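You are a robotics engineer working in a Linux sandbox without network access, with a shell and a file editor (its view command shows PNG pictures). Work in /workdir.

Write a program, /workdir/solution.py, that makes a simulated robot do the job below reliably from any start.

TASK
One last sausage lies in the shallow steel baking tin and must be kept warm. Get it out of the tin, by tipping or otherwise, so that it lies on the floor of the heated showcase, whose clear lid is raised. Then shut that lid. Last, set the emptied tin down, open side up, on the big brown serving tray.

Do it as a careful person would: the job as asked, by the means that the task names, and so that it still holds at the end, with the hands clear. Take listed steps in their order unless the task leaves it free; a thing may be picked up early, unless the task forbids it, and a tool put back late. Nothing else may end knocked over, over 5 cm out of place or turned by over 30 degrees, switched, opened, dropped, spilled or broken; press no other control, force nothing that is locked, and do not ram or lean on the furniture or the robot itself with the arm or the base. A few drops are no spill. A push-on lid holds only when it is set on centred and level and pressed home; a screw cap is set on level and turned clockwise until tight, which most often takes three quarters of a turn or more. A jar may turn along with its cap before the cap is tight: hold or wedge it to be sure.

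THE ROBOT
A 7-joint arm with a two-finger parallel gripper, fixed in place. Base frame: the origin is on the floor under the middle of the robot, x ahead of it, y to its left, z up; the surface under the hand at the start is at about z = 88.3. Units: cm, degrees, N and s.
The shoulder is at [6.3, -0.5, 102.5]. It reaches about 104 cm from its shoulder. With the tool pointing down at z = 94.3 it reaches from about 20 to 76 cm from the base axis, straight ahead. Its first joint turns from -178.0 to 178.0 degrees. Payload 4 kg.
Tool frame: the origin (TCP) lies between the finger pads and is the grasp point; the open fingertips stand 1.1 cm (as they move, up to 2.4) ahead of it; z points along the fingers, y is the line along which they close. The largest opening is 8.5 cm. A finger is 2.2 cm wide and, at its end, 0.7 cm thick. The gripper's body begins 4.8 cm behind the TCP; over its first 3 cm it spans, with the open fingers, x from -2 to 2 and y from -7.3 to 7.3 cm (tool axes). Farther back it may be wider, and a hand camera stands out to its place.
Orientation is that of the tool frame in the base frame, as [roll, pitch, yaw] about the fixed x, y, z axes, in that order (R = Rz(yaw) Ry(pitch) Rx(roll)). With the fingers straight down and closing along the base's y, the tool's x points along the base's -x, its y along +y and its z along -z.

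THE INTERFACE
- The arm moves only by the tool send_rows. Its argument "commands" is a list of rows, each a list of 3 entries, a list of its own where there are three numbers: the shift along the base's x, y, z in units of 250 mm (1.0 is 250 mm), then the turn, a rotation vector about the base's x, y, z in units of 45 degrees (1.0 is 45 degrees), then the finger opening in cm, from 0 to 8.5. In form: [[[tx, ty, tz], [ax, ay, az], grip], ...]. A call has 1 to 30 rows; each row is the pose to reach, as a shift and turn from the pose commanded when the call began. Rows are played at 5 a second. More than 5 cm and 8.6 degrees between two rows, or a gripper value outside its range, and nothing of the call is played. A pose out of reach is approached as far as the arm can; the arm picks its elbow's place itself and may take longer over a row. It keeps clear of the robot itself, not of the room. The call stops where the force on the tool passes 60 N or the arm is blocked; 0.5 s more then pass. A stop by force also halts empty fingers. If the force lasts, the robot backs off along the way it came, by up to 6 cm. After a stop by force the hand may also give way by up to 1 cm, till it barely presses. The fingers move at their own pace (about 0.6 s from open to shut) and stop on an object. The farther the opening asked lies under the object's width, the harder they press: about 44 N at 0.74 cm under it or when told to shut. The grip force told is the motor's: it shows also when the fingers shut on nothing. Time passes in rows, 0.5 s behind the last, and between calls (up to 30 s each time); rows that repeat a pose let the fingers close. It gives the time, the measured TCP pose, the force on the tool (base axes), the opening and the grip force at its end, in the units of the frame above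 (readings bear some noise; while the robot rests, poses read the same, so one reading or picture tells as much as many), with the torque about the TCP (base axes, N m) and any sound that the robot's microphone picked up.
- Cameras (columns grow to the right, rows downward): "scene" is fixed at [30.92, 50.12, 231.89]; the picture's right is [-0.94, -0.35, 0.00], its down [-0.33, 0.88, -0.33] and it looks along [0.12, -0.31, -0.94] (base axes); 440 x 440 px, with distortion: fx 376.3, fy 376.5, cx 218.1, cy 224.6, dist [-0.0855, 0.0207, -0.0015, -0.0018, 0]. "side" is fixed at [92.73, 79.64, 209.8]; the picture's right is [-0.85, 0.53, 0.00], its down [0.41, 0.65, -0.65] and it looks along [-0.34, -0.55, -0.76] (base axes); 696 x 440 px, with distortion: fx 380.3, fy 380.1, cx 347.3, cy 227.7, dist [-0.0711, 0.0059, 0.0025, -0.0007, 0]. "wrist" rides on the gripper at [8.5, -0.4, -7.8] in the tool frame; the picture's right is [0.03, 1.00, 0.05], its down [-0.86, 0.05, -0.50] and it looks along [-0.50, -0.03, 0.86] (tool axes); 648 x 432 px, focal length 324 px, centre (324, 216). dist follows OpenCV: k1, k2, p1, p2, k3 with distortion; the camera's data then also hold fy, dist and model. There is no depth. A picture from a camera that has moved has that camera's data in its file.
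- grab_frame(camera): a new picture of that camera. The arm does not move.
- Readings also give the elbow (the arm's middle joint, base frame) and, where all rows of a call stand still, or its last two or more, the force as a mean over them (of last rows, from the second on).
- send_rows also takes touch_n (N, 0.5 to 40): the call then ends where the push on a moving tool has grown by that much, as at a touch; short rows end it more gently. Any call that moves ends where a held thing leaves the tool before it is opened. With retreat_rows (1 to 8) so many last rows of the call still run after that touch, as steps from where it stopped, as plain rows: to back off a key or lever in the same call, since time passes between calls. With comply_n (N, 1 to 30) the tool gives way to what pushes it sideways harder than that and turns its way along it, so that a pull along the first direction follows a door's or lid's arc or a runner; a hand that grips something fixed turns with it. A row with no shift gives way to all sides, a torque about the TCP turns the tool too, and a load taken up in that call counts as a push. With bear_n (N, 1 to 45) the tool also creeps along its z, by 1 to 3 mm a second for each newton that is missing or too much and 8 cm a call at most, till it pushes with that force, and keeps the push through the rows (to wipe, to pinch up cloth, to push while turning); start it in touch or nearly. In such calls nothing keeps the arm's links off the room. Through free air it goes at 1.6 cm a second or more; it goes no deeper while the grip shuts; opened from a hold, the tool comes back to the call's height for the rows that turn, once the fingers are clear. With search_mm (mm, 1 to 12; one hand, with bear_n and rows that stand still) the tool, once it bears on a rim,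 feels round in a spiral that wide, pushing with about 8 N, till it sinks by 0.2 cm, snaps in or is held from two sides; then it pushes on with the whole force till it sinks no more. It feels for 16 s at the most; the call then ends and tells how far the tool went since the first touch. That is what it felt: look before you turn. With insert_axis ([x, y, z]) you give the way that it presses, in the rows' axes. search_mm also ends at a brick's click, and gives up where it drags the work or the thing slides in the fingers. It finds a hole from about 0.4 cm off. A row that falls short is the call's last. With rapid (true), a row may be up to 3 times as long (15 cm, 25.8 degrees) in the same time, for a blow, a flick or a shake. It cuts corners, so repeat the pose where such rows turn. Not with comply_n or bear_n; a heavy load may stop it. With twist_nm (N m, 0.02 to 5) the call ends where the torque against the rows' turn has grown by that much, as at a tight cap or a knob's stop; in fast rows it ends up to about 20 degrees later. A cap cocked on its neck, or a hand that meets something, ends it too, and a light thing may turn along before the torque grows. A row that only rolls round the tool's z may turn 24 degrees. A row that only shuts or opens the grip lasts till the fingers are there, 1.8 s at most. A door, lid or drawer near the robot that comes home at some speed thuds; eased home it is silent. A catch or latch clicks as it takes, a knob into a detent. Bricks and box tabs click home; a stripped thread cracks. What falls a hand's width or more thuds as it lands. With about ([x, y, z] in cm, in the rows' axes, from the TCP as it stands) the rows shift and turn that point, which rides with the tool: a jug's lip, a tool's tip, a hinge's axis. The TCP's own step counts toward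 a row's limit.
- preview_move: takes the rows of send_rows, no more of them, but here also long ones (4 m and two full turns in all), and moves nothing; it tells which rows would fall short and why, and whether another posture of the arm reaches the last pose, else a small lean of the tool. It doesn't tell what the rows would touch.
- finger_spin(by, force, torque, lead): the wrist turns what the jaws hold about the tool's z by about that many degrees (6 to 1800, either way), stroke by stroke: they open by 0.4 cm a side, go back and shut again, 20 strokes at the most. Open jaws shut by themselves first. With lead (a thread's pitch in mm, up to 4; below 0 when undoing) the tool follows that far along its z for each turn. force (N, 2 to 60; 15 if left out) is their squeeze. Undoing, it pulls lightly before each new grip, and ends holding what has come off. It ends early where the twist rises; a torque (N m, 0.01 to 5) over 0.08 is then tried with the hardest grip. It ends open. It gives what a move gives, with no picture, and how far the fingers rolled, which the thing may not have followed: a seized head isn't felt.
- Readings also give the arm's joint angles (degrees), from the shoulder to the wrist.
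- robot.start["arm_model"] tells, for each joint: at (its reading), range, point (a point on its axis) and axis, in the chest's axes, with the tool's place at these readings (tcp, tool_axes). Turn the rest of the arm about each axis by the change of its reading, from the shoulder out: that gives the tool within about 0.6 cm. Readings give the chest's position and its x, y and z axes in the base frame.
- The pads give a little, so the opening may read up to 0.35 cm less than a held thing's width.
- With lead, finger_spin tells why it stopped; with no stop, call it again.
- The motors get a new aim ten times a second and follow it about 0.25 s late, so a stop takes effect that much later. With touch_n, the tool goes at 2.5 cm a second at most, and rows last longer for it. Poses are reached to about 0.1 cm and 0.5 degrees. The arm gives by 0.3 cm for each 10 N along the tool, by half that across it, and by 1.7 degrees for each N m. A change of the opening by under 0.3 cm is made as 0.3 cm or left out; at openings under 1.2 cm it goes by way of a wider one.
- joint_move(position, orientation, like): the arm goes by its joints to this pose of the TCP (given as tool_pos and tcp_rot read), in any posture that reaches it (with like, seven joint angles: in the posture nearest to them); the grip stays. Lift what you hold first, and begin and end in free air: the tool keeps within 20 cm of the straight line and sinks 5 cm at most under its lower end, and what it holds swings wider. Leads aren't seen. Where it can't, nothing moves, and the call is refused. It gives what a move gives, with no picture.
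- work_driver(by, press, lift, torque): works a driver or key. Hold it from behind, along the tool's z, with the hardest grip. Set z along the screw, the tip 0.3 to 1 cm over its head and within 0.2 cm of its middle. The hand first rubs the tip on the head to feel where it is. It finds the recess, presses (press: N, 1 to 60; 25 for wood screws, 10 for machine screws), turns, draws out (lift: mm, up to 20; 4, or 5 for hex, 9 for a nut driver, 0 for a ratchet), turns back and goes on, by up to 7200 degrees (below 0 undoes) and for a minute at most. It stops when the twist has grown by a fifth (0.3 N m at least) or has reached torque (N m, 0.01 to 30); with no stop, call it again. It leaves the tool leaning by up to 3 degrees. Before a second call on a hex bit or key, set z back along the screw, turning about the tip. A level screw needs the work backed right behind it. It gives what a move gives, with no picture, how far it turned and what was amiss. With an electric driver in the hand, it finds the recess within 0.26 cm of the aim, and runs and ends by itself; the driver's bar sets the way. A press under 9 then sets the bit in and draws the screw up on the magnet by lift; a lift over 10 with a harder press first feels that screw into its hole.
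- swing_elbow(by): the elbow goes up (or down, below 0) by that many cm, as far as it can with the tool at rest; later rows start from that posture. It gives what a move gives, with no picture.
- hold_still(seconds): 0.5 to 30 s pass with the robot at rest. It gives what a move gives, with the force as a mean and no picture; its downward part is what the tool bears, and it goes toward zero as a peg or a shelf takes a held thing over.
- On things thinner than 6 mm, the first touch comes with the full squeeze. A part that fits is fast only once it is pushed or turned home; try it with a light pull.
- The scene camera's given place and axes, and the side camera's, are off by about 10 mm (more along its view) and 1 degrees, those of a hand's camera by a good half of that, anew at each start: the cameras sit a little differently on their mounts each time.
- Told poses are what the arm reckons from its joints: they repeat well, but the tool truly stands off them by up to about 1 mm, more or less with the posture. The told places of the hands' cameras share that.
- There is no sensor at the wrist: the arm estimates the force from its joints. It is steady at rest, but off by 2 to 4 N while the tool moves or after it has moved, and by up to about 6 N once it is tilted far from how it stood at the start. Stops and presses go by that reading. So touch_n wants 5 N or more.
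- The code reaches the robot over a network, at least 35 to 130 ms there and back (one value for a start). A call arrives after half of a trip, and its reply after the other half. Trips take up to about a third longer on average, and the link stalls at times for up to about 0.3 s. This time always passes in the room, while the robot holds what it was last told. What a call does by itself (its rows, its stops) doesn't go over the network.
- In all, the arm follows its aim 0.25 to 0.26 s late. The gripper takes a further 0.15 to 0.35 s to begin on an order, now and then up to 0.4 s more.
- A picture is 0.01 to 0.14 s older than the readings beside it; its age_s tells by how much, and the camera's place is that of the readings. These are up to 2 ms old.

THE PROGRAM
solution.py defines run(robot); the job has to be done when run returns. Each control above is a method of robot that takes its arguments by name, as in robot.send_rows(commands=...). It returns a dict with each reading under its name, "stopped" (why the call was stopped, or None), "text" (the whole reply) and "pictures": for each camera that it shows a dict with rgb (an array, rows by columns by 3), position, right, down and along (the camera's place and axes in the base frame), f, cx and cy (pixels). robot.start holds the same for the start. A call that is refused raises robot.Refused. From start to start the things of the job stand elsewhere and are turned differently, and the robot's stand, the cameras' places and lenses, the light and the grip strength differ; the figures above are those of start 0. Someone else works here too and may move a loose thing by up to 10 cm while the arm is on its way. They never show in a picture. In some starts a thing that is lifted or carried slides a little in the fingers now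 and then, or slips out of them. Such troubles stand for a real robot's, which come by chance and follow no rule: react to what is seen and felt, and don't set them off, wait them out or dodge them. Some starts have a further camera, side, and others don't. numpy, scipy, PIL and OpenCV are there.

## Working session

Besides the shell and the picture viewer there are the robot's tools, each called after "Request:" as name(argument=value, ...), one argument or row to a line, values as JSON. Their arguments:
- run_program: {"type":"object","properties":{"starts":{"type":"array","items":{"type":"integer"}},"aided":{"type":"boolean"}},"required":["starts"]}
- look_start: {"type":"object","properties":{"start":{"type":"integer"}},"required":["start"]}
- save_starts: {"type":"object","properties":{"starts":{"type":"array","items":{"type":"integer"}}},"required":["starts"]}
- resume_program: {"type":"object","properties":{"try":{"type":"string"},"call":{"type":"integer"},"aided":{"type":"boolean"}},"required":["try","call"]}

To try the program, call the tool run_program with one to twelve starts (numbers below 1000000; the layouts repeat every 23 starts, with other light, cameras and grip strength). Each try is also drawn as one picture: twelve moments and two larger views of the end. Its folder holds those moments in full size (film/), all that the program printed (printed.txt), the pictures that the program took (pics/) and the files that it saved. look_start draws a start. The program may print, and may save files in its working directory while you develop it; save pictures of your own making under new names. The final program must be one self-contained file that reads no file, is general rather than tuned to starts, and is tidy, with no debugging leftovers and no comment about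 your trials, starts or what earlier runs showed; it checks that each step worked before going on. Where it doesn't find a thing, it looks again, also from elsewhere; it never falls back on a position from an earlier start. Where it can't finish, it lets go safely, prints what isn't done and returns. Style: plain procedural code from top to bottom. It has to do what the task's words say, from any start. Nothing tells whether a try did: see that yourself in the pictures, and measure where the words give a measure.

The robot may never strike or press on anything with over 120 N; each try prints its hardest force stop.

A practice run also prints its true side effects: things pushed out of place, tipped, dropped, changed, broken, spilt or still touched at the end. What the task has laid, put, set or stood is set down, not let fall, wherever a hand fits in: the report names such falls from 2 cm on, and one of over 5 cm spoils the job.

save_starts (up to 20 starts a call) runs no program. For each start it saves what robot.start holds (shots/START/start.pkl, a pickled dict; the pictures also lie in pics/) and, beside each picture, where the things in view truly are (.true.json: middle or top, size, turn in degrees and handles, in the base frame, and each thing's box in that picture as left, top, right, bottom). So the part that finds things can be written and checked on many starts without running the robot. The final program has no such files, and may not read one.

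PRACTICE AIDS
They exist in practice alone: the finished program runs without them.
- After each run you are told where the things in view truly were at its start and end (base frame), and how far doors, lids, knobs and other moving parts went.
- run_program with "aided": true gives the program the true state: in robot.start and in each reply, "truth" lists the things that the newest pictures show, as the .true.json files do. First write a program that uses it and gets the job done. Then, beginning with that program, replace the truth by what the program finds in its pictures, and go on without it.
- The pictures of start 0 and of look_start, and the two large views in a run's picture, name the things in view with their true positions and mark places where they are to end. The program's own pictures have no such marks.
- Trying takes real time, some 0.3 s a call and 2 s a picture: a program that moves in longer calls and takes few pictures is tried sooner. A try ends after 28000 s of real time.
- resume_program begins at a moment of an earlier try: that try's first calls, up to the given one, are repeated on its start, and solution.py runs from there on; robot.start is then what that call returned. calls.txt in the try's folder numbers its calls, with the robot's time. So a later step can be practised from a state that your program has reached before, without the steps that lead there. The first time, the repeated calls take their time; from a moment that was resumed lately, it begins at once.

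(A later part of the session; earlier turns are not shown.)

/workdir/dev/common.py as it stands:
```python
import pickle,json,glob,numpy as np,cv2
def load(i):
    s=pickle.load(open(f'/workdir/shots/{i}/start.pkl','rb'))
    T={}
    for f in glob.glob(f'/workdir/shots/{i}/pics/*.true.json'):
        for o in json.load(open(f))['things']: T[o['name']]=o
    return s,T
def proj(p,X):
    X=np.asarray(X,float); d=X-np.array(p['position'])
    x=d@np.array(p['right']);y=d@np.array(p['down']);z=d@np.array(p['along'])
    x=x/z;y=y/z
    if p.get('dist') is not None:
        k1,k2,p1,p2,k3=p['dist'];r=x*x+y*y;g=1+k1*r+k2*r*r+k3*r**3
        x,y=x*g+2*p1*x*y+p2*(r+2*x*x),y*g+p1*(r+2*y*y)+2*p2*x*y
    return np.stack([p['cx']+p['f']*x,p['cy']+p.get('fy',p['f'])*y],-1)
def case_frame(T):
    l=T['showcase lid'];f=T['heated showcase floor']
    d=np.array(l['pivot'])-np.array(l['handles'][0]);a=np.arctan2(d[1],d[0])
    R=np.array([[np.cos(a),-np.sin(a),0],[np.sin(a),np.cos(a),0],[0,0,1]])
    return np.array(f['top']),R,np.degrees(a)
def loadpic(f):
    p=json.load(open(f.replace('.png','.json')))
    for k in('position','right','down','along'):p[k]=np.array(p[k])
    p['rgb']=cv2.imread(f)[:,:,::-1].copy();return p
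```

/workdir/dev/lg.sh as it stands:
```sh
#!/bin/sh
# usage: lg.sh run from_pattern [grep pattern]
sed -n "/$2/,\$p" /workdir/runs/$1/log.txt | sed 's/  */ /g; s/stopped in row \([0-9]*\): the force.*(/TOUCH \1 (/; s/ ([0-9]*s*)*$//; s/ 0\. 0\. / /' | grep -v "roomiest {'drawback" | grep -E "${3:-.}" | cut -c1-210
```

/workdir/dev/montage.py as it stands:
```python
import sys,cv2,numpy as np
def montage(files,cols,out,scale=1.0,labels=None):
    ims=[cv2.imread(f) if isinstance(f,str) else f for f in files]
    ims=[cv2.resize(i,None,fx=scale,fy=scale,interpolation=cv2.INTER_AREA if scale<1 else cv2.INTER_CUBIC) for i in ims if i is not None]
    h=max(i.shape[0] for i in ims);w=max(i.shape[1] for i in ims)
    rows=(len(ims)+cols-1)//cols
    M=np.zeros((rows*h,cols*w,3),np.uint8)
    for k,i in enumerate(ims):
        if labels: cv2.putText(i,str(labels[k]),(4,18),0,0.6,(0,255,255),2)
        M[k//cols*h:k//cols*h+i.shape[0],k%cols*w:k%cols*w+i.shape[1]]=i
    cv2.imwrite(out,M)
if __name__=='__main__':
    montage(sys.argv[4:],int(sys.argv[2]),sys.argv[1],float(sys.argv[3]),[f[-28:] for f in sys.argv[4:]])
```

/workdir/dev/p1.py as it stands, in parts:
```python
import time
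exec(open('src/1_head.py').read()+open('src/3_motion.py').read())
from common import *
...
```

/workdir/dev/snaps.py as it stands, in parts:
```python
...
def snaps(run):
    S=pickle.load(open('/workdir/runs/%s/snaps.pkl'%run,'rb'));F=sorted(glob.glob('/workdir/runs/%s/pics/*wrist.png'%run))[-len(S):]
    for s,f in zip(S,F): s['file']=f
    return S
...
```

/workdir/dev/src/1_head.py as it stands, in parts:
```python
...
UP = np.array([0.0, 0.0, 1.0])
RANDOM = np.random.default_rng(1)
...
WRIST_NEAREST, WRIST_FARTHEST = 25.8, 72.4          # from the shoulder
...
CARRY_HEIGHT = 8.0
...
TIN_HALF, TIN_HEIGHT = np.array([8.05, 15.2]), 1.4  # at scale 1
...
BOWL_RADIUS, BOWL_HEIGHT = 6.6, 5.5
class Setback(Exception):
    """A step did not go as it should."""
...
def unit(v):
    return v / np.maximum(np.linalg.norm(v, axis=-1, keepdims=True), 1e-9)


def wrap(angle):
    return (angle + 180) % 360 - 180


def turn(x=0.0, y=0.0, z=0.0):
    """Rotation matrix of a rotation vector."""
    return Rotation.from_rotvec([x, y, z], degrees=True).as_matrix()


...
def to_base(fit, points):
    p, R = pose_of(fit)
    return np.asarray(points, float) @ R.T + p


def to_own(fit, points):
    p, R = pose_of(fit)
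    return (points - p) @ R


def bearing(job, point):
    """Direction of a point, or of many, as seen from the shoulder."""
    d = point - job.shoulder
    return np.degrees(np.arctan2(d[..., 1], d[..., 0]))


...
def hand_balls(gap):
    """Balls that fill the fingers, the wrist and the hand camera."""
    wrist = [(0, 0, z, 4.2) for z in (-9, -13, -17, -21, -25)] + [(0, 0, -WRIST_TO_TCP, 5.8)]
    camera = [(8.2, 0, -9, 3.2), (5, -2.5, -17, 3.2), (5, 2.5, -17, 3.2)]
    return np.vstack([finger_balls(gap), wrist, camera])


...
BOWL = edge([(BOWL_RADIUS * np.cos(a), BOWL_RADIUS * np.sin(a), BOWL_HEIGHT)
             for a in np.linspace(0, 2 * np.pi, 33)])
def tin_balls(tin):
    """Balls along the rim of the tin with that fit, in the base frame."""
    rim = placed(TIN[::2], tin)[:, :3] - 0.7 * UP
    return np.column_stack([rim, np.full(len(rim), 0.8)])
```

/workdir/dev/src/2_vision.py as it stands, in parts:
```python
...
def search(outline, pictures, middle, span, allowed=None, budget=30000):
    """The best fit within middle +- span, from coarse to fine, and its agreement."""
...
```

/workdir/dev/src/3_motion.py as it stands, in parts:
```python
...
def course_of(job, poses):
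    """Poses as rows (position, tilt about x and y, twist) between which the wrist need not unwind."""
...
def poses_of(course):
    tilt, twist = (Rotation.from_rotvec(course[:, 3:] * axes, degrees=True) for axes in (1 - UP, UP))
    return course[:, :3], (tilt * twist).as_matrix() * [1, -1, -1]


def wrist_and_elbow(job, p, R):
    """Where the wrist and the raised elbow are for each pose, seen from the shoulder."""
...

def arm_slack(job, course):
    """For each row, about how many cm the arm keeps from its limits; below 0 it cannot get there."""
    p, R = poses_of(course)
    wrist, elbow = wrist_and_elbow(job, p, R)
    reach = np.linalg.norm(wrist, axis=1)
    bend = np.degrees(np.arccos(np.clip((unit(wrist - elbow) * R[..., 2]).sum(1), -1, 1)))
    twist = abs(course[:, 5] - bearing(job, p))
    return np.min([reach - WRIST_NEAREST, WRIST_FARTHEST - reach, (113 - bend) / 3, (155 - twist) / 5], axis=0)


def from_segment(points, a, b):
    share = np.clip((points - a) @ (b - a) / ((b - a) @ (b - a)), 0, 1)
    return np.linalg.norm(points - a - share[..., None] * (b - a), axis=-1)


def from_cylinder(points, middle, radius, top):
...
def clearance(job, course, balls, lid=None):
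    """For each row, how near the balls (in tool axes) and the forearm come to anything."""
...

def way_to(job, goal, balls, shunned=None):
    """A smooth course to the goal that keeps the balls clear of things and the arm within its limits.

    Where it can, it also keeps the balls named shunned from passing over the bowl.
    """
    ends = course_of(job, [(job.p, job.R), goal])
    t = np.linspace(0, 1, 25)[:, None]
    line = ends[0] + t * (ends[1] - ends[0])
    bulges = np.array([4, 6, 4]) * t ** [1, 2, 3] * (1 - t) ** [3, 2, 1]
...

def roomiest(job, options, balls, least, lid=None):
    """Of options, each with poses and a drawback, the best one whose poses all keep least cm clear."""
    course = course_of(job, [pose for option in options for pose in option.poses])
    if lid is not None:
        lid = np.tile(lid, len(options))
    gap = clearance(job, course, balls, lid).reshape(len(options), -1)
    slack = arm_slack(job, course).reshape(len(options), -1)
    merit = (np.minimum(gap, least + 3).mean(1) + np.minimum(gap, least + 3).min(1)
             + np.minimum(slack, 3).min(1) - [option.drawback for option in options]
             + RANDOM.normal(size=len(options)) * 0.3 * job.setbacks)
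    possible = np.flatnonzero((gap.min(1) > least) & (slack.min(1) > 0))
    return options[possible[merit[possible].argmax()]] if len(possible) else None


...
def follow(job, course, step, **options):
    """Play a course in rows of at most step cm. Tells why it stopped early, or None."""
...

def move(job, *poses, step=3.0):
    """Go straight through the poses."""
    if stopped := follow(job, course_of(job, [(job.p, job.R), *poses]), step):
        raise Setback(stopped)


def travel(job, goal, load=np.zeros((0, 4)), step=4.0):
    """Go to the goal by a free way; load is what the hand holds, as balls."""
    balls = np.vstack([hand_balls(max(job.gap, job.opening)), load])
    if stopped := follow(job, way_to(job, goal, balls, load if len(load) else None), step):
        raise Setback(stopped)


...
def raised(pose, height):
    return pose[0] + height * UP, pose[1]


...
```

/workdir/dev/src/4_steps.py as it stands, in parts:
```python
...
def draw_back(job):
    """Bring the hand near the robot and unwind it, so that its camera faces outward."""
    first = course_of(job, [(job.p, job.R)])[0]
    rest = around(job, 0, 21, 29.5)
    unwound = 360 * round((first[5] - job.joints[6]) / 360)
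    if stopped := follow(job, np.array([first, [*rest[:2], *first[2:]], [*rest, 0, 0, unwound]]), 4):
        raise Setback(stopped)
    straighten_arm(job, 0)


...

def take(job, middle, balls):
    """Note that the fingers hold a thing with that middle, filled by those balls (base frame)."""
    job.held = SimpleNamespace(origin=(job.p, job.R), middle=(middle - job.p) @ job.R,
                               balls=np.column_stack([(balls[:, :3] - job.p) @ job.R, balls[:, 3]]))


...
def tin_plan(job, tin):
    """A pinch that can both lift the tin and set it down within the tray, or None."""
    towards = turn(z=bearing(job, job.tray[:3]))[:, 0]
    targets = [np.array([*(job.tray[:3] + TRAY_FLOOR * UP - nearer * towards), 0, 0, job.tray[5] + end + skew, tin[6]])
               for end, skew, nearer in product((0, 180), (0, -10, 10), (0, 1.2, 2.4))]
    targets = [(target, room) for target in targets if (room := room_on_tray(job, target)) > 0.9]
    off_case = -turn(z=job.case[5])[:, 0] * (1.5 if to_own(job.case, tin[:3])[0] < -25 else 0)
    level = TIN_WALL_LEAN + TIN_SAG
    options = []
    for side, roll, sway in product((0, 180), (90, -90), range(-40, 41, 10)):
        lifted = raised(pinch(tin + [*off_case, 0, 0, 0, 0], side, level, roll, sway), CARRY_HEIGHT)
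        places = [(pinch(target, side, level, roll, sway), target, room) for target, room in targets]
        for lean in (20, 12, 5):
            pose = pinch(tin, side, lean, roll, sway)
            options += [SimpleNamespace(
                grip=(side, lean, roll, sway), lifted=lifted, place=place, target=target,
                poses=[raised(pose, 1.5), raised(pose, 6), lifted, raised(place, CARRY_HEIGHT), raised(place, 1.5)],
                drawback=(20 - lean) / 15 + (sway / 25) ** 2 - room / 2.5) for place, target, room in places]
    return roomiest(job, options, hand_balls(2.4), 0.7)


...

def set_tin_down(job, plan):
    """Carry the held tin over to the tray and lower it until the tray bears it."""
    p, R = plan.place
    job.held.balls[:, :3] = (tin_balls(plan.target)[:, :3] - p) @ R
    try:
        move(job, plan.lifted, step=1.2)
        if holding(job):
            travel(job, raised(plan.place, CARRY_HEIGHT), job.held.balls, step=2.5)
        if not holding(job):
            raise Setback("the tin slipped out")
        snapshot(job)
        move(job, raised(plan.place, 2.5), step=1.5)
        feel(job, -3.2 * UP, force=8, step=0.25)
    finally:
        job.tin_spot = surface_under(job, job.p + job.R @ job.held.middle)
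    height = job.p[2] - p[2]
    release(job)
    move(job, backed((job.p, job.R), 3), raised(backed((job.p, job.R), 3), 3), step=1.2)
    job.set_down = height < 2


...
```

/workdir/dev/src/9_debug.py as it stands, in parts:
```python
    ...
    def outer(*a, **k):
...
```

View /workdir/dev/out/m.png

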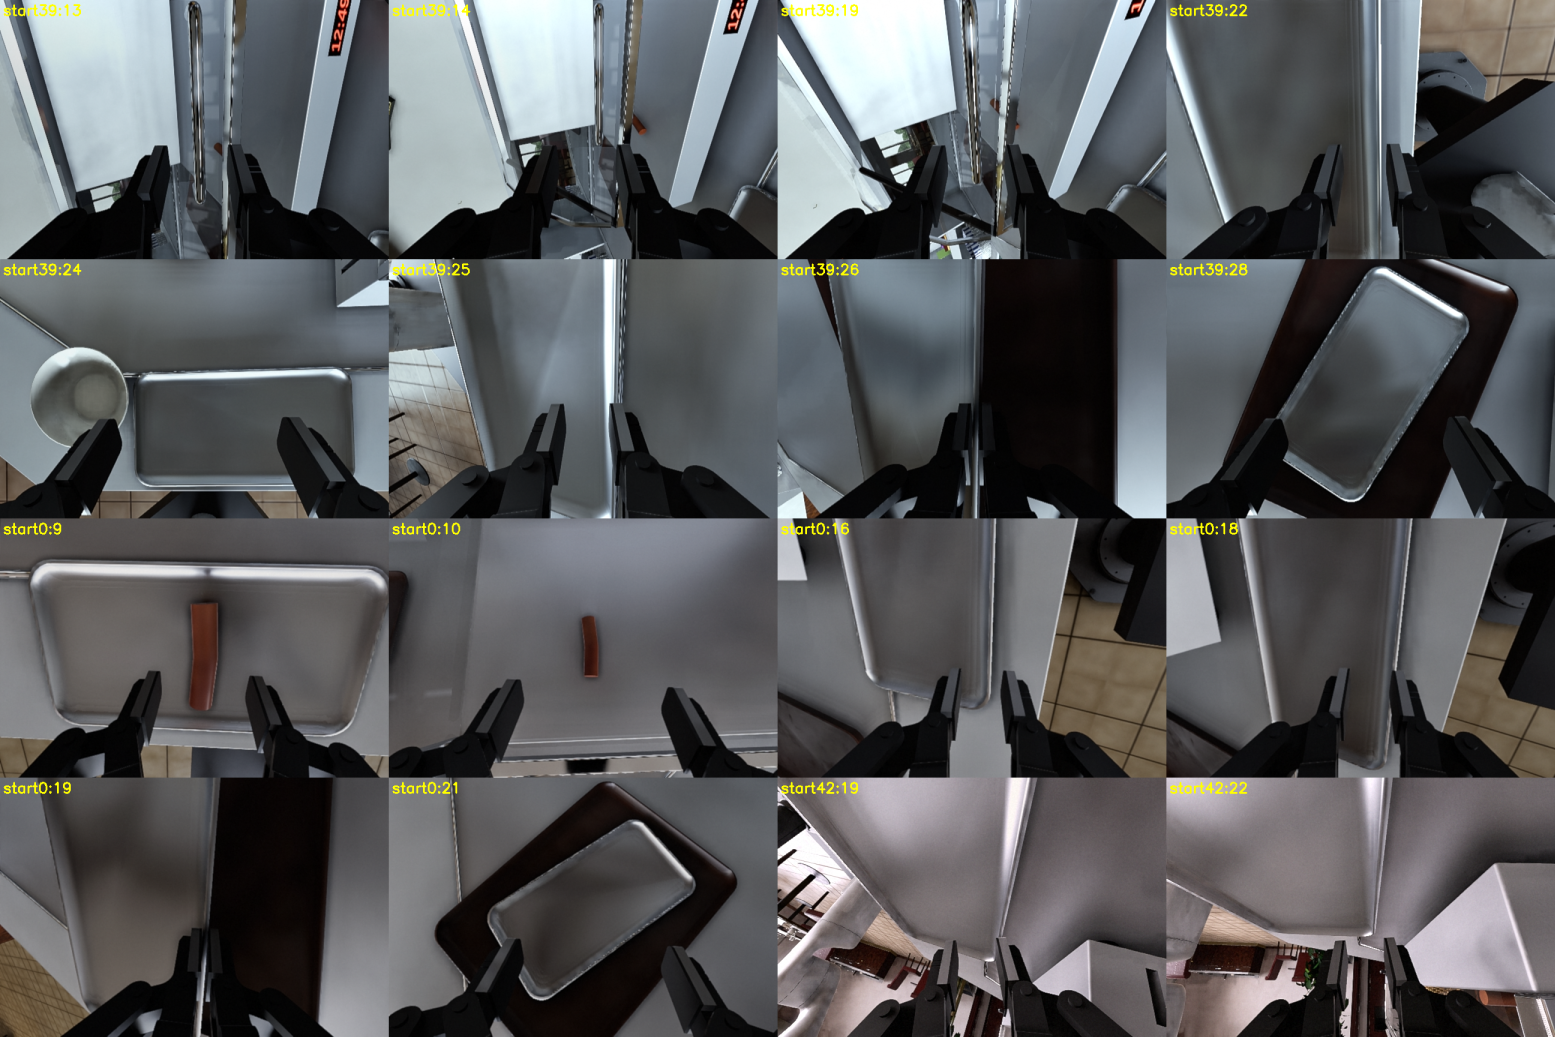

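```bash
cd /workdir/dev && ./lg.sh 010_start38 "shut_lid ====" "left|grip|baking" | head -12; cat > b1.py <<'E'
from snaps import *
from common import load,case_frame
B={}
for i in range(23):
    s,T=load(i);o,C,a=case_frame(T);case=np.array([*o,0,0,a,1])
    P=[p for k,p in s['pictures'].items() if k!='wrist']
    m=to_base(case,(-36,66,-8.5))
    r=[search(BOWL,[p],[*m,0,0,0,1],[22,22,0,0,0,0,0],lambda X:abs(to_own(case,X[:,:3])[:,0]+36)<10) for p in P]
    x,sc=max(r,key=lambda v:v[1]);b=to_own(case,x[:3])[:2]
    tr=to_own(case,np.array(T['cereal bowl']['centre']))[:2] if 'cereal bowl' in T else None
    b=b if tr is None else tr;B[i]=b
    print(i,b.round(1),'%.2f'%sc,'T' if tr is not None else [to_own(case,x[:3])[:2].round() for x,_ in r],'gap %.1f'%(np.hypot(*(b-[-21,31.3]))-6.6),'tin w',T['baking tray']['size'][1],to_own(case,np.array(T['baking tray']['centre']))[:2].round())
pickle.dump(B,open('bowls.pkl','wb'))
E
OMP_NUM_THREADS=1 python3 b1.py
```

```text
t149 search baking tray [39.52 2.45 88.67 2.29 0.96] 0.34 TRUE [39.4, 2.5, 89.1] yaw -89.0 tilt 1
t149 roomiest {'grip': (0, 20, 90, -30), 'target': array([80.98, 43.8 , 89.37, 0. , 0. , 95.6 , 0.96]), 'drawback': np.float64(0.10298919097790327)}
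t154 search baking tray [39.24 2.93 88.85 0.79 0.96] 0.23 TRUE [39.4, 2.5, 89.1] yaw -89.0 tilt 1
t154 search baking tray [39.33 2.75 88.67 1.04 0.96] 0.23 TRUE [39.4, 2.5, 89.1] yaw -89.0 tilt 1
t165 follow -> [ 30. 3.3 99.5 -29.9 -22.9 -94.2] | p [30.33 3.36 97.44] gap 0.00 23.2N F [1.3, 1.0, -0.4] q [ 63 0 10 135 40 64 -171] | stopped in row 7: the held thing left the tool; the commande
t165 put_tin_on_tray RAISED Setback('stopped in row 7: the held thing left the tool; the commanded pose is now the measured one')
t187 search baking tray [39.7 2.72 88.67 1.57 0.98] 0.40 TRUE [39.5, 2.7, 89.1] yaw -88.0 tilt 1
t187 roomiest {'grip': (0, 20, 90, -30), 'target': array([81.03, 43.72, 89.37, 0. , 0. , 96.23, 0.98]), 'drawback': np.float64(0.1682904375262737)}
t192 search baking tray [39.23 2.75 88.54 2.82 0.98] 0.21 TRUE [39.5, 2.7, 89.1] yaw -88.0 tilt 1
t192 search baking tray [39.11 2.8 88.67 2.84 0.98] 0.21 TRUE [39.5, 2.7, 89.1] yaw -88.0 tilt 1
t227 search baking tray [81.23 44.01 88.67 95. 0.99] 0.48 TRUE [81.1, 44.1, 89.6] yaw 5.0 tilt 0
t227 search baking tray [81.04 43.95 89.37 94.93 0.97] 0.48 TRUE [81.1, 44.1, 89.6] yaw 5.0 tilt 0
0 [-39.9  67.4] 0.55 [array([-40.,  67.]), array([-38.,  69.])] gap 34.1 tin w 16.3 [-37.  36.]
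1 [-39.9  71.7] 0.52 [array([-40.,  72.]), array([-41.,  72.])] gap 38.0 tin w 16.3 [-37.  37.]
2 [-32.   60.2] 0.49 [array([-30.,  63.]), array([-32.,  60.])] gap 24.3 tin w 16.5 [-37.  35.]
3 [-36.2  49.2] 0.53 T gap 16.9 tin w 17.4 [-37.  22.]
4 [-40.7  56.1] 0.49 [array([-41.,  56.]), array([-42.,  59.])] gap 25.0 tin w 16.8 [-37.  34.]
5 [-37.  59.] 0.55 T gap 25.4 tin w 16.1 [-31.  29.]
6 [-40.2  68. ] 0.56 T gap 34.9 tin w 16.1 [-37.  33.]
7 [-34.7  63.6] 0.54 [array([-35.,  64.]), array([-33.,  64.])] gap 28.5 tin w 17.1 [-32.  29.]
8 [-38.4  70.6] 0.52 [array([-38.,  71.]), array([-39.,  68.])] gap 36.4 tin w 16.8 [-37.  33.]
9 [-39.2  78. ] 0.48 [array([-39.,  78.]), array([-37.,  52.])] gap 43.5 tin w 16.5 [-37.  45.]
10 [-43.7  64.7] 0.47 [array([-42.,  60.]), array([-44.,  65.])] gap 33.8 tin w 16.3 [-37.  33.]
11 [-34.4  70.7] 0.59 [array([-35.,  67.]), array([-34.,  71.])] gap 35.0 tin w 17.5 [-37.  45.]
12 [-43.7  56. ] 0.54 [array([-39.,  55.]), array([-44.,  56.])] gap 26.9 tin w 16.9 [-37.  24.]
13 [-32.2  76.7] 0.60 [array([-36.,  77.]), array([-32.,  77.])] gap 40.2 tin w 17.8 [-37.  47.]
14 [-37.8  58.4] 0.46 [array([-38.,  58.]), array([-40.,  93.])] gap 25.3 tin w 15.9 [-37.  24.]
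15 [-27.6  60.5] 0.54 [array([-28.,  60.]), array([-30.,  61.])] gap 23.3 tin w 16.0 [-33.  29.]
16 [-34.1  62.1] 0.54 T gap 26.8 tin w 17.3 [-37.  34.]
17 [-38.4  80.5] 0.54 T gap 45.6 tin w 16.7 [-37.  45.]
18 [-32.7  70.6] 0.51 [array([-36.,  69.]), array([-33.,  71.])] gap 34.4 tin w 17.3 [-37.  40.]
19 [-35.3  58.9] 0.56 [array([-37.,  60.]), array([-35.,  59.])] gap 24.5 tin w 17.2 [-37.  34.]
20 [-37.9  68.6] 0.53 T gap 34.3 tin w 15.7 [-37.  33.]
21 [-36.   69.8] 0.54 [array([-36.,  71.]), array([-36.,  70.])] gap 34.7 tin w 15.7 [-37.  34.]
22 [-34.6  63.8] 0.56 [array([-36.,  58.]), array([-35.,  64.])] gap 28.6 tin w 18.3 [-30.  29.]
```

```bash
cd /workdir/dev && cat > j1.py <<'E'
from snaps import *
import re
job=SimpleNamespace(shoulder=np.array([6,0,102.5]))
C=[];Q=[]
for f in glob.glob('/workdir/runs/01*/log.txt'):
    for l in open(f):
        m=re.search(r'follow.*-> \[(.*?)\] \|.* q \[(.*?)\] \| *\(',l)
        if m: C.append(np.array(m[1].split(),float));Q.append(np.array(m[2].split(),float))
C=np.array(C);Q=np.array(Q);p,R=poses_of(C);w,e=wrist_and_elbow(job,p,R)
f=unit(w-e);n=unit(np.cross(e,w));m=np.cross(f,R[...,2])+.3*n
j7=np.degrees(np.arctan2((m*R[...,0]).sum(1),-(m*R[...,1]).sum(1)))
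tw=C[:,5]-bearing(job,p)
k=np.flatnonzero((abs(Q[:,6])>100)|(abs(j7)>100));last=None
for i in k[np.argsort(Q[k,6])]:
    if last is None or abs(Q[i]-last).max()>8: print(Q[i],'model %.0f twist %.0f'%(j7[i],tw[i]),'wb %.0f'%wrap(C[i,5]-bearing(job,w[i]+job.shoulder)),C[i,:3])
    last=Q[i]
E
python3 j1.py; cat > h1.py <<'E'
from snaps import *
for r in sorted(glob.glob('/workdir/runs/%s*/snaps.pkl'%sys.argv[1])):
    r=r.split('/')[-2]
    for k,s in enumerate(snaps(r)):
        h=s['job']['held']
        if h is not None and len(h.balls)>5:
            p,R,g=s['tool'];b=h.balls[:,:3]@R.T+p;t=s['truth']['baking tray']
            print(r,k+1,'gap',g,'off',t['centre']-b.mean(0),'tilt',t['tilt'],t['foot_top_z'])
E
python3 h1.py 010
```

```text
[  11.    9.  -42.  133.   45.   64. -176.] model -135 twist -100 wb -142 [31.6  3.3 95.1]
[  25.    3.  -38.  129.   30.   53. -176.] model -149 twist -130 wb -156 [27.3 16.2 95.1]
[  42.    7.  -24.  121.   30.   58. -174.] model -152 twist -133 wb -155 [29.1 21.2 96.6]
[  30.    7.  -21.  133.   42.   61. -173.] model -136 twist -102 wb -143 [31.7  3.7 95.1]
[  25.    0.  -38.  128.   28.   55. -172.] model -149 twist -130 wb -156 [27.3 16.2 96.6]
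[   6.    7.  -46.  131.   43.   66. -172.] model -133 twist -100 wb -142 [31.6  3.3 96.6]
[  63.   -2.    8.  132.   38.   69. -170.] model -137 twist -104 wb -151 [30.1  3.7 99.5]
[  30.    5.  -21.  131.   40.   63. -169.] model -135 twist -102 wb -143 [31.7  3.7 96.6]
[  20.    0.  -30.  132.   30.   46. -158.] model -134 twist -115 wb -139 [31.1 12.9 95.1]
[ -25.  -28.   -1.  116.   44.   81. -158.] model -122 twist -105 wb -157 [ 12.9 -26.1 118.8]
[  20.   -3.  -29.  130.   27.   48. -154.] model -133 twist -115 wb -139 [31.1 12.9 96.6]
[ -21.  -31.  -17.  116.   27.   65. -135.] model -122 twist -105 wb -158 [ 29.9 -12.5 118.8]
[  37.   61.   -4.   32.  -23.   49. -107.] model -111 twist -123 wb -116 [68.3 62.1 99.8]
[  36.   62.   -7.   41.  -24.   38. -101.] model -108 twist -123 wb -116 [68.3 62.1 94.3]
[-34.  29.  29.  86. -13.  94. 115.] model 101 twist 99 wb 102 [ 28.8 -26.6  99.9]
[ 16.  24. -24.  98.   0.  71. 140.] model 145 twist 139 wb 146 [34.  23.4 95.5]
[ 16.  23. -24.  97.  -1.  74. 141.] model 145 twist 139 wb 146 [33.9 23.2 97. ]
[ 23.  18. -11. 105.  -6.  70. 147.] model 145 twist 139 wb 146 [31.  20.8 95.9]
010_start0 19 gap 0.4 off [ 0.44 -0.04 -0.71] tilt 3 [96.4, 98.9]
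010_start28 17 gap 0.48 off [ 0.16  0.04 -0.79] tilt 7 [94.8, 98.5]
010_start38 20 gap 0.43 off [ 0.07  0.34 -0.28] tilt 3 [96.5, 98.9]
010_start39 26 gap 0.51 off [ 0.09 -0.09 -1.92] tilt 12 [93.0, 100.2]
010_start42 23 gap 0.41 off [ 0.39 -0.14 -0.17] tilt 1 [96.5, 98.6]
```

```bash
cd /workdir/dev && sed -i 's/+.3\*n/+.05*n/' j1.py && python3 j1.py | cut -c1-60 | head -14; grep -n "shut_lid ====" ../runs/010_start{0,28}/log.txt; sed -n 50,66p ../runs/010_start0/calls.txt | cut -c1-110; ./lg.sh 010_start28 "shut_lid ====" "grip|gap 0\.|TOUCH"; ./lg.sh 010_start38 "shut_lid ====" "grip|gap 0\.|TOUCH"
```

```text
[  11.    9.  -42.  133.   45.   64. -176.] model -138 twist
[  25.    3.  -38.  129.   30.   53. -176.] model -151 twist
[  42.    7.  -24.  121.   30.   58. -174.] model -153 twist
[  30.    7.  -21.  133.   42.   61. -173.] model -139 twist
[  25.    0.  -38.  128.   28.   55. -172.] model -150 twist
[   6.    7.  -46.  131.   43.   66. -172.] model -136 twist
[  63.   -2.    8.  132.   38.   69. -170.] model -139 twist
[  30.    5.  -21.  131.   40.   63. -169.] model -137 twist
[  20.    0.  -30.  132.   30.   46. -158.] model -136 twist
[ -25.  -28.   -1.  116.   44.   81. -158.] model -123 twist
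[  20.   -3.  -29.  130.   27.   48. -154.] model -135 twist
[ -21.  -31.  -17.  116.   27.   65. -135.] model -124 twist
[  37.   61.   -4.   32.  -23.   49. -107.] model -108 twist
[  36.   62.   -7.   41.  -24.   38. -101.] model -104 twist
../runs/010_start0/log.txt:71:t131 shut_lid ==== DONE (58s)
../runs/010_start28/log.txt:71:t145 shut_lid ==== DONE (69s)
50 127.5 s send_rows
51 128.2 s send_rows
52 130.0 s send_rows
53 131.0 s send_rows
54 131.1 s grab_frame
55 135.9 s send_rows
56 139.9 s send_rows
57 142.2 s send_rows
58 142.3 s grab_frame
59 146.2 s send_rows
60 146.9 s send_rows
61 147.0 s grab_frame
62 152.5 s send_rows
63 152.6 s grab_frame
64 157.7 s send_rows
65 159.3 s send_rows
66 159.3 s grab_frame
t162 roomiest {'grip': (0, 12, 90, -10), 'target': array([85.77, 28.41, 88.82, 0. , 0. , 64.63, 0.99]), 'drawback': np.float64(-0.520181425098281)}
t172 follow {'touch_n': 6} -> [ 29.9 -6.9 89.8 -9.9 -12.3 -89.6] | p [29.89 -6.86 90.67] gap 2.59 0.2N F [1.0, 0.5, -2.7] q [ -3 -4 2 144 19 28 -100] | TOUCH 12
t174 follow {'touch_n': 6} -> [ 29.9 -6.9 89.8 -9.9 -12.3 -89.5] | p [29.89 -6.87 90.57] gap 1.20 0.1N F [1.2, 1.4, -0.7] q [ -3 -4 2 144 19 28 -100] | TOUCH 3
t176 set_fingers 0.00 p [29.96 -6.87 90.73] gap 0.53 28.5N F [2.4, 0.4, 2.3] q [ -3 -4 2 144 19 28 -100]
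t178 follow -> [ 28. -6.9 98.9 -9.7 -24. -90.6] | p [27.86 -6.94 98.71] gap 0.40 27.9N F [1.9, 1.0, -6.0] q [ -2 -26 5 142 13 41 -91] |
t187 follow -> [ 81.8 21.1 99.6 17. -19.5 -27.5] | p [81.76 21.07 99.57] gap 0.48 28.8N F [1.2, 1.1, -5.8] q [ 3 61 -39 27 24 73 -47] |
t189 follow -> [ 81.8 21.1 94.1 17. -19.5 -27.5] | p [81.85 21.04 94.05] gap 0.48 28.5N F [1.8, -0.3, -4.9] q [ 0 62 -38 37 24 63 -47] |
t192 follow {'touch_n': 8} -> [ 81.8 21. 90.8 17.2 -19.4 -27.2] | p [81.94 21.1 91.14] gap 0.36 27.7N F [2.7, 0.6, 0.7] q [ -1 63 -39 40 26 59 -48] |
t149 roomiest {'grip': (0, 20, 90, -30), 'target': array([80.98, 43.8 , 89.37, 0. , 0. , 95.6 , 0.96]), 'drawback': np.float64(0.10298919097790327)}
t160 follow {'touch_n': 6} -> [ 31.6 3.4 90.4 -29.9 -19.3 -93.2] | p [31.55 3.4 91.32] gap 2.59 0.1N F [0.3, -0.2, 0.8] q [ 60 12 13 138 44 50 -175] | TOUCH 12
t162 follow {'touch_n': 6} -> [ 31.6 3.4 90.4 -29.8 -19.3 -93.2] | p [31.6 3.33 91.14] gap 1.30 0.1N F [0.7, 0.0, 0.7] q [ 60 12 13 139 44 49 -176] | TOUCH 3
t164 set_fingers 0.00 p [31.61 3.31 91.15] gap 0.36 25.2N F [-0.1, -1.4, 0.2] q [ 60 12 13 139 44 49 -176]
t165 follow -> [ 30. 3.3 99.5 -29.9 -22.9 -94.2] | p [30.33 3.36 97.44] gap 0.00 23.2N F [1.3, 1.0, -0.4] q [ 63 0 10 135 40 64 -171] | stopped in row 7: the held thing left the tool; the commande
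t187 roomiest {'grip': (0, 20, 90, -30), 'target': array([81.03, 43.72, 89.37, 0. , 0. , 96.23, 0.98]), 'drawback': np.float64(0.1682904375262737)}
t197 follow {'touch_n': 6} -> [ 31.7 3.7 90.4 -29.8 -18.9 -93.9] | p [31.68 3.67 91.33] gap 2.63 0.1N F [1.2, 0.6, -0.3] q [ 59 12 11 138 43 50 -175] | TOUCH 11
t200 follow {'touch_n': 6} -> [ 31.7 3.7 90.4 -29.9 -18.9 -93.9] | p [31.64 3.68 91.16] gap 1.22 0.1N F [0.6, 0.7, -0.2] q [ 59 12 12 138 43 50 -176] | TOUCH 4
t202 set_fingers 0.00 p [31.63 3.65 91.17] gap 0.36 25.4N F [0.2, -0.4, -0.8] q [ 59 12 12 138 43 50 -176]
t204 follow -> [ 30.1 3.7 99.5 -30.2 -22.6 -95. ] | p [30.16 3.66 99.5 ] gap 0.40 25.6N F [0.3, 0.2, -3.3] q [ 63 -2 8 132 38 69 -170] |
t211 follow -> [ 80.7 35.6 100.2 24.9 -28.3 -0.3] | p [ 80.7 35.59 100.13] gap 0.43 25.8N F [0.8, -0.8, -2.7] q [ 20 52 -2 44 -15 48 -14] |
t212 follow -> [ 80.7 35.6 94.7 24.9 -28.3 -0.3] | p [80.73 35.45 94.77] gap 0.43 26.0N F [2.2, 0.2, -2.8] q [ 19 55 -3 50 -16 42 -12] |
t216 follow {'touch_n': 8} -> [ 80.7 35.4 91.6 25.1 -28.1 -0.5] | p [80.74 35.52 91.71] gap 0.36 25.3N F [3.8, 0.6, -2.4] q [ 19 56 -4 52 -16 38 -11] |
```

```bash
cd /workdir/dev && python3 - <<'E'
m=open('src/3_motion.py').read()
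a=m.index("def arm_slack");b=m.index("def from_segment")
m=m[:a]+'''def arm_slack(job, course):
    """For each row, about how many cm the arm keeps from its limits; below 0 it cannot get there."""
    p, R = poses_of(course)
    wrist, elbow = wrist_and_elbow(job, p, R)
    reach, forearm = np.linalg.norm(wrist, axis=1), unit(wrist - elbow)
    bend = np.degrees(np.arccos(np.clip((forearm * R[..., 2]).sum(1), -1, 1)))
    bend_axis = np.cross(forearm, R[..., 2]) + 0.3 * unit(np.cross(elbow, wrist))
    roll = np.degrees(np.arctan2((bend_axis * R[..., 0]).sum(1), -(bend_axis * R[..., 1]).sum(1)))
    roll = np.where((np.cross(forearm, R[..., 2]) * np.cross(elbow, wrist)).sum(1) > 0, abs(roll), 0)
    twist = abs(course[:, 5] - bearing(job, p))
    return np.min([reach - WRIST_NEAREST, WRIST_FARTHEST - reach,
                   (113 - bend) / 3, (143 - roll) / 7, (155 - twist) / 5], axis=0)


'''+m[b:]
a=m.index("def way_to");b=m.index("def roomiest")
m=m[:a]+'''def free_way(job, ends, freedom, balls, as_course=np.asarray, risk=None):
    """A smooth course that keeps the balls clear of things and the arm within its limits.

    The line between two rows is bent, each column by its freedom; as_course makes a course of
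    such rows, and risk tells for each what else speaks against it.
    """
    t = np.linspace(0, 1, 25)[:, None]
    line = ends[0] + t * (ends[1] - ends[0])
    bulges = np.array([4, 6, 4]) * t ** [1, 2, 3] * (1 - t) ** [3, 2, 1]
    easing = 30 * np.hstack([t, 1 - t]) ** 2 - 0.1
    gap_near_ends = (clearance(job, as_course(ends), balls) + easing).min(1)
    slack_near_ends = (arm_slack(job, as_course(ends)) + easing).min(1)

    def lack(lines, gap, slack):
        course = as_course(np.vstack(lines))
        gap = np.minimum(gap, gap_near_ends) - clearance(job, course, balls).reshape(len(lines), -1)
        slack = np.minimum(slack, slack_near_ends) - arm_slack(job, course).reshape(len(lines), -1)
        return np.maximum(gap, 0) + np.maximum(slack, 0)

    def cost(lines):
        length = np.sqrt(len(t) * ((np.diff(lines, axis=1) / np.maximum(freedom, 1)) ** 2).sum((1, 2)))
        risks = risk(np.vstack(lines)).reshape(len(lines), -1) if risk else 0
        return length + (5 * lack(lines, 3.5, 1.5) ** 2 + boldness * risks).sum(1)

    if not risk and lack([line], 3, 1).max() == 0:
        return as_course(line)
    for spread, boldness in ((10, 1), (14, 0.4), (20, 0.1), (20, 0)):
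        shapes = np.zeros((1, 3, len(freedom)))
        for _ in range(16):
            noise = spread * RANDOM.normal(size=(80, *shapes.shape[1:])) * freedom
            shapes = np.vstack([shapes, [shapes.mean(0)], shapes.mean(0) + noise])
            shapes, spread = shapes[np.argsort(cost(line + bulges @ shapes))[:10]], 0.85 * spread
        if lack([line + bulges @ shapes[0]], 2, 0.5).max() < 0.5:
            return as_course(line + bulges @ shapes[0])
    raise Setback("found no free way")


'''.replace("boldness","caution")+m[b:]
m=m.replace("slack = arm_slack(job, course).reshape(len(options), -1)","slack = np.minimum(arm_slack(job, course), arm_slack(job, course - [*UP, 0, 0, 0])).reshape(gap.shape)")
m=m.replace("""    if stopped := follow(job, way_to(job, goal, balls, load if len(load) else None), step):
        raise Setback(stopped)
""","""    go(job, free_way(job, course_of(job, [(job.p, job.R), goal]), [1, 1, 1, 2, 2, 2], balls), step)
""")
m=m.replace('''def move(job, *poses, step=3.0):
    """Go straight through the poses."""
    if stopped := follow(job, course_of(job, [(job.p, job.R), *poses]), step):
        raise Setback(stopped)
''','''def go(job, course, step):
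    if stopped := follow(job, course, step):
        raise Setback(stopped)


def move(job, *poses, step=3.0):
    """Go straight through the poses."""
    go(job, course_of(job, [(job.p, job.R), *poses]), step)
''')
open('src/3_motion.py','w').write(m)

s=open('src/4_steps.py').read()
s=s.replace("""    if stopped := follow(job, np.array([first, [*rest[:2], *first[2:]], [*rest, 0, 0, unwound]]), 4):
        raise Setback(stopped)
""","""    go(job, np.array([first, [*rest[:2], *first[2:]], [*rest, 0, 0, unwound]]), 4)
""")
a=s.index("def set_tin_down")
s=s[:a]+'''def tin_way(job, tin, plan):
    """A course that carries the tin level, over the counter and, if there is room, beside the bowl."""
    first, last = course_of(job, [plan.lifted, raised(plan.place, CARRY_HEIGHT)])
    start = np.array([*tin[:2], tin[2] + CARRY_HEIGHT, tin[5]]) + [*plan.off_case, 0]
    end = np.array([*plan.target[:2], plan.target[2] + CARRY_HEIGHT, tin[5] + last[5] - first[5]])
    counter_edge = min(-36, to_own(job.case, start[:3])[0])

    def as_course(rows):
        turned = Rotation.from_rotvec(np.outer(rows[:, 3] - start[3], UP), degrees=True)
        return np.column_stack([rows[:, :3] + turned.apply(first[:3] - start[:3]),
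                                turned.apply(first[3:])[:, :2], first[5] + rows[:, 3] - start[3]])

    def risk(rows):
        total = np.maximum(0, counter_edge - to_own(job.case, rows[:, :3])[:, 0]) ** 2
        if job.bowl is not None:
            bowl = Rotation.from_rotvec(np.outer(-rows[:, 3], UP), degrees=True).apply(job.bowl - rows[:, :3])
            beyond = abs(bowl[:, :2]) - TIN_HALF * tin[6]
            apart = np.linalg.norm(np.maximum(beyond, 0), axis=1) + np.minimum(beyond.max(1), 0)
            total += np.maximum(0, BOWL_RADIUS + 2 - apart) ** 2
        return total

    balls = np.vstack([hand_balls(0.5), in_tool(plan.place, tin_balls(plan.target))])
    return free_way(job, np.array([start, end]), [1, 1, 0, 5], balls, as_course, risk)


'''+s[a:]
s=s.replace("grip=(side, lean, roll, sway), lifted=lifted,","grip=(side, lean, roll, sway), off_case=off_case, lifted=lifted,")
s=s.replace('''def take(job''','''def in_tool(pose, balls):
    return np.column_stack([(balls[:, :3] - pose[0]) @ pose[1], balls[:, 3]])


def take(job''').replace("balls=np.column_stack([(balls[:, :3] - job.p) @ job.R, balls[:, 3]]))","balls=in_tool((job.p, job.R), balls))")
open('src/4_steps.py','w').write(s)
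E
cat > p4.py <<'E'
from snaps import *
from common import load,case_frame
import time
B=pickle.load(open('bowls.pkl','rb'));rng=np.random.default_rng(int(sys.argv[1]))
def mk(i):
    s,T=load(i);o,C,a=case_frame(T)
    job=SimpleNamespace(case=np.array([*o,0,0,a,1]),counter=o[2]-8.5,shoulder=np.array([6,0,102.5]),lid=0,setbacks=0)
    t=T['baking tray'];y=T['serving tray'];job.bowl=to_base(job.case,(*B[i],-8.5))
    job.tray=np.array([*y['centre'][:2],job.counter,0,0,y['yaw']+90,y['size'][0]/40.3])
    return job,np.array([*t['centre'][:2],job.counter,0,0,t['yaw']+90,t['size'][0]/30.7])
def shifted(job,tin):
    while 1:
        t=tin+[*(turn(z=rng.uniform(0,360))[:,0]*rng.uniform(4,10)),0,0,rng.normal()*3,0]
        b=tin_balls(t)[:,:3];c=to_own(job.case,b)
        if to_own(job.case,t[:3])[0]>-41 and not((c[:,0]>-21.2)&(c[:,1]<31.2)).any() and np.linalg.norm((b-job.bowl)[:,:2],axis=1).min()>6.6: return t
if __name__=='__main__':
  ims=[]
  for i in range(int(sys.argv[1]),23,2):
    job,tin0=mk(i);l='%d'%i;t0=time.time()
    for k in range(9):
        tin=shifted(job,tin0) if k else tin0
        plan=tin_plan(job,tin)
        if plan is None: l+=' NONE%s'%to_own(job.case,tin[:3])[:2].round();continue
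        if k>3: continue
        try: c=tin_way(job,tin,plan)
        except Setback: l+=' NOWAY';continue
        p,R=poses_of(c);b=in_tool(plan.place,tin_balls(plan.target))[:,:3]@R.transpose(0,2,1)+p[:,None]
        l+=' %s:%.1f'%(plan.grip,np.linalg.norm((b-job.bowl)[...,:2],axis=-1).min()-6.6)
        if k==0:
            im=np.zeros((330,330,3),np.uint8);f=lambda X:(np.array([300,90])-3*to_own(job.case,X)[...,1::-1]).astype(np.int32)
            for x in b[::2]: cv2.polylines(im,[f(x)],True,(0,160,0))
            cv2.circle(im,tuple(map(int,f(job.bowl))),20,(255,255,255),2);cv2.rectangle(im,(207,15),(400,153),(255,255,255),2);cv2.polylines(im,[f(p)],False,(0,0,255),2);cv2.circle(im,tuple(map(int,f(job.shoulder))),5,(0,0,255),2)
            cv2.imwrite('out/w%02d.png'%i,im)
    print(l,'%.0fs'%(time.time()-t0),flush=True)
E
export OMP_NUM_THREADS=1; (python3 p4.py 0 > out/a.txt 2>&1 & python3 p4.py 1 > out/b.txt 2>&1; wait); sort -n out/a.txt out/b.txt | sed 's/, /,/g'; python3 montage.py out/m.png 6 0.75 out/w??.png
```

```text
0 (0,20,-90,-30):4.1 (0,20,-90,-30):4.3 (0,20,-90,-30):4.4 (0,20,-90,-20):1.4 6s
1 (0,20,-90,-10):4.3 (0,20,-90,-10):4.4 (0,20,-90,-10):4.6 (0,20,-90,0):4.3 6s
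2 (0,12,-90,-30):0.6 (0,20,-90,-40):0.0 (0,12,90,0):-4.9 (0,20,-90,-40):0.2 8s
3 (0,12,90,30):-5.1 (0,12,90,10):-4.7 (0,12,90,10):-5.8 (0,20,90,10):-5.5 15s
4 (0,12,-90,-10):-1.4 (180,20,90,20):-4.6 (0,12,-90,-10):0.3 (0,20,-90,-10):1.8 6s
5 (0,12,90,0):-5.1 (0,5,90,0):-5.8 NONE[-35.  29.] (0,12,-90,-30):2.3 NONE[-36.  28.] 8s
6 (180,20,90,20):4.2 (180,20,90,10):4.3 (0,20,90,20):3.9 (180,20,90,10):5.4 7s
7 NONE[-32.  29.] NONE[-34.  22.] (180,20,-90,20):4.4 NONE[-35.  24.] NONE[-36.  29.] NONE[-37.  31.] NONE[-36.  24.] NONE[-36.  30.] 3s
8 (0,20,-90,-20):4.2 (0,20,-90,-20):4.3 (0,20,-90,-20):4.3 (0,20,-90,-20):3.1 7s
9 (0,20,-90,0):5.6 (0,20,-90,0):4.4 (180,20,90,0):7.0 (180,20,90,10):8.7 6s
10 (0,20,-90,-10):4.6 (0,12,-90,-10):4.9 (0,20,-90,-10):5.3 (0,12,-90,-10):6.3 6s
11 (0,20,-90,10):3.1 (180,20,90,10):-2.8 (0,20,-90,10):1.1 (0,20,-90,10):0.0 7s
12 (0,12,-90,-10):4.3 (0,20,-90,0):4.0 (0,12,90,30):0.6 (0,12,90,20):0.3 7s
13 (180,20,-90,10):4.3 (180,20,-90,10):4.3 (0,20,-90,10):2.0 (0,12,-90,10):3.0 6s
14 (0,12,90,-10):-6.3 (0,20,90,-10):-5.6 (0,12,-90,-10):4.0 (0,12,90,-10):-4.9 11s
15 (0,20,90,-20):-5.6 (0,12,90,-20):-6.1 (180,12,90,-30):-5.7 (0,20,90,-20):-4.9 11s
16 (0,5,90,-10):-4.6 (0,12,90,-10):-4.8 (0,12,90,-10):-4.6 (0,12,90,-10):-3.6 11s
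17 (180,20,90,-10):5.3 (180,20,90,0):4.4 (180,20,90,0):5.1 (180,20,90,-10):5.9 6s
18 (0,20,-90,-20):4.3 (0,20,-90,-20):4.5 (0,20,-90,-20):1.4 (0,20,-90,-20):4.3 7s
19 (180,20,90,30):-5.8 NONE[-33.  35.] NONE[-32.  34.] (180,5,90,40):-4.9 NONE[-35.  28.] NONE[-34.  25.] NONE[-33.  31.] NONE[-33.  30.] 10s
20 (0,12,-90,-20):4.4 (180,12,-90,-20):6.4 (0,12,-90,-20):5.7 (0,12,-90,-30):4.5 10s
21 (180,20,90,20):-0.8 (0,12,90,-20):1.0 (0,20,-90,0):4.4 (180,20,90,10):1.7 6s
22 (0,12,-90,-10):3.4 (0,12,-90,-20):3.8 (0,12,-90,-20):4.0 (180,20,90,20):-5.5 7s
```

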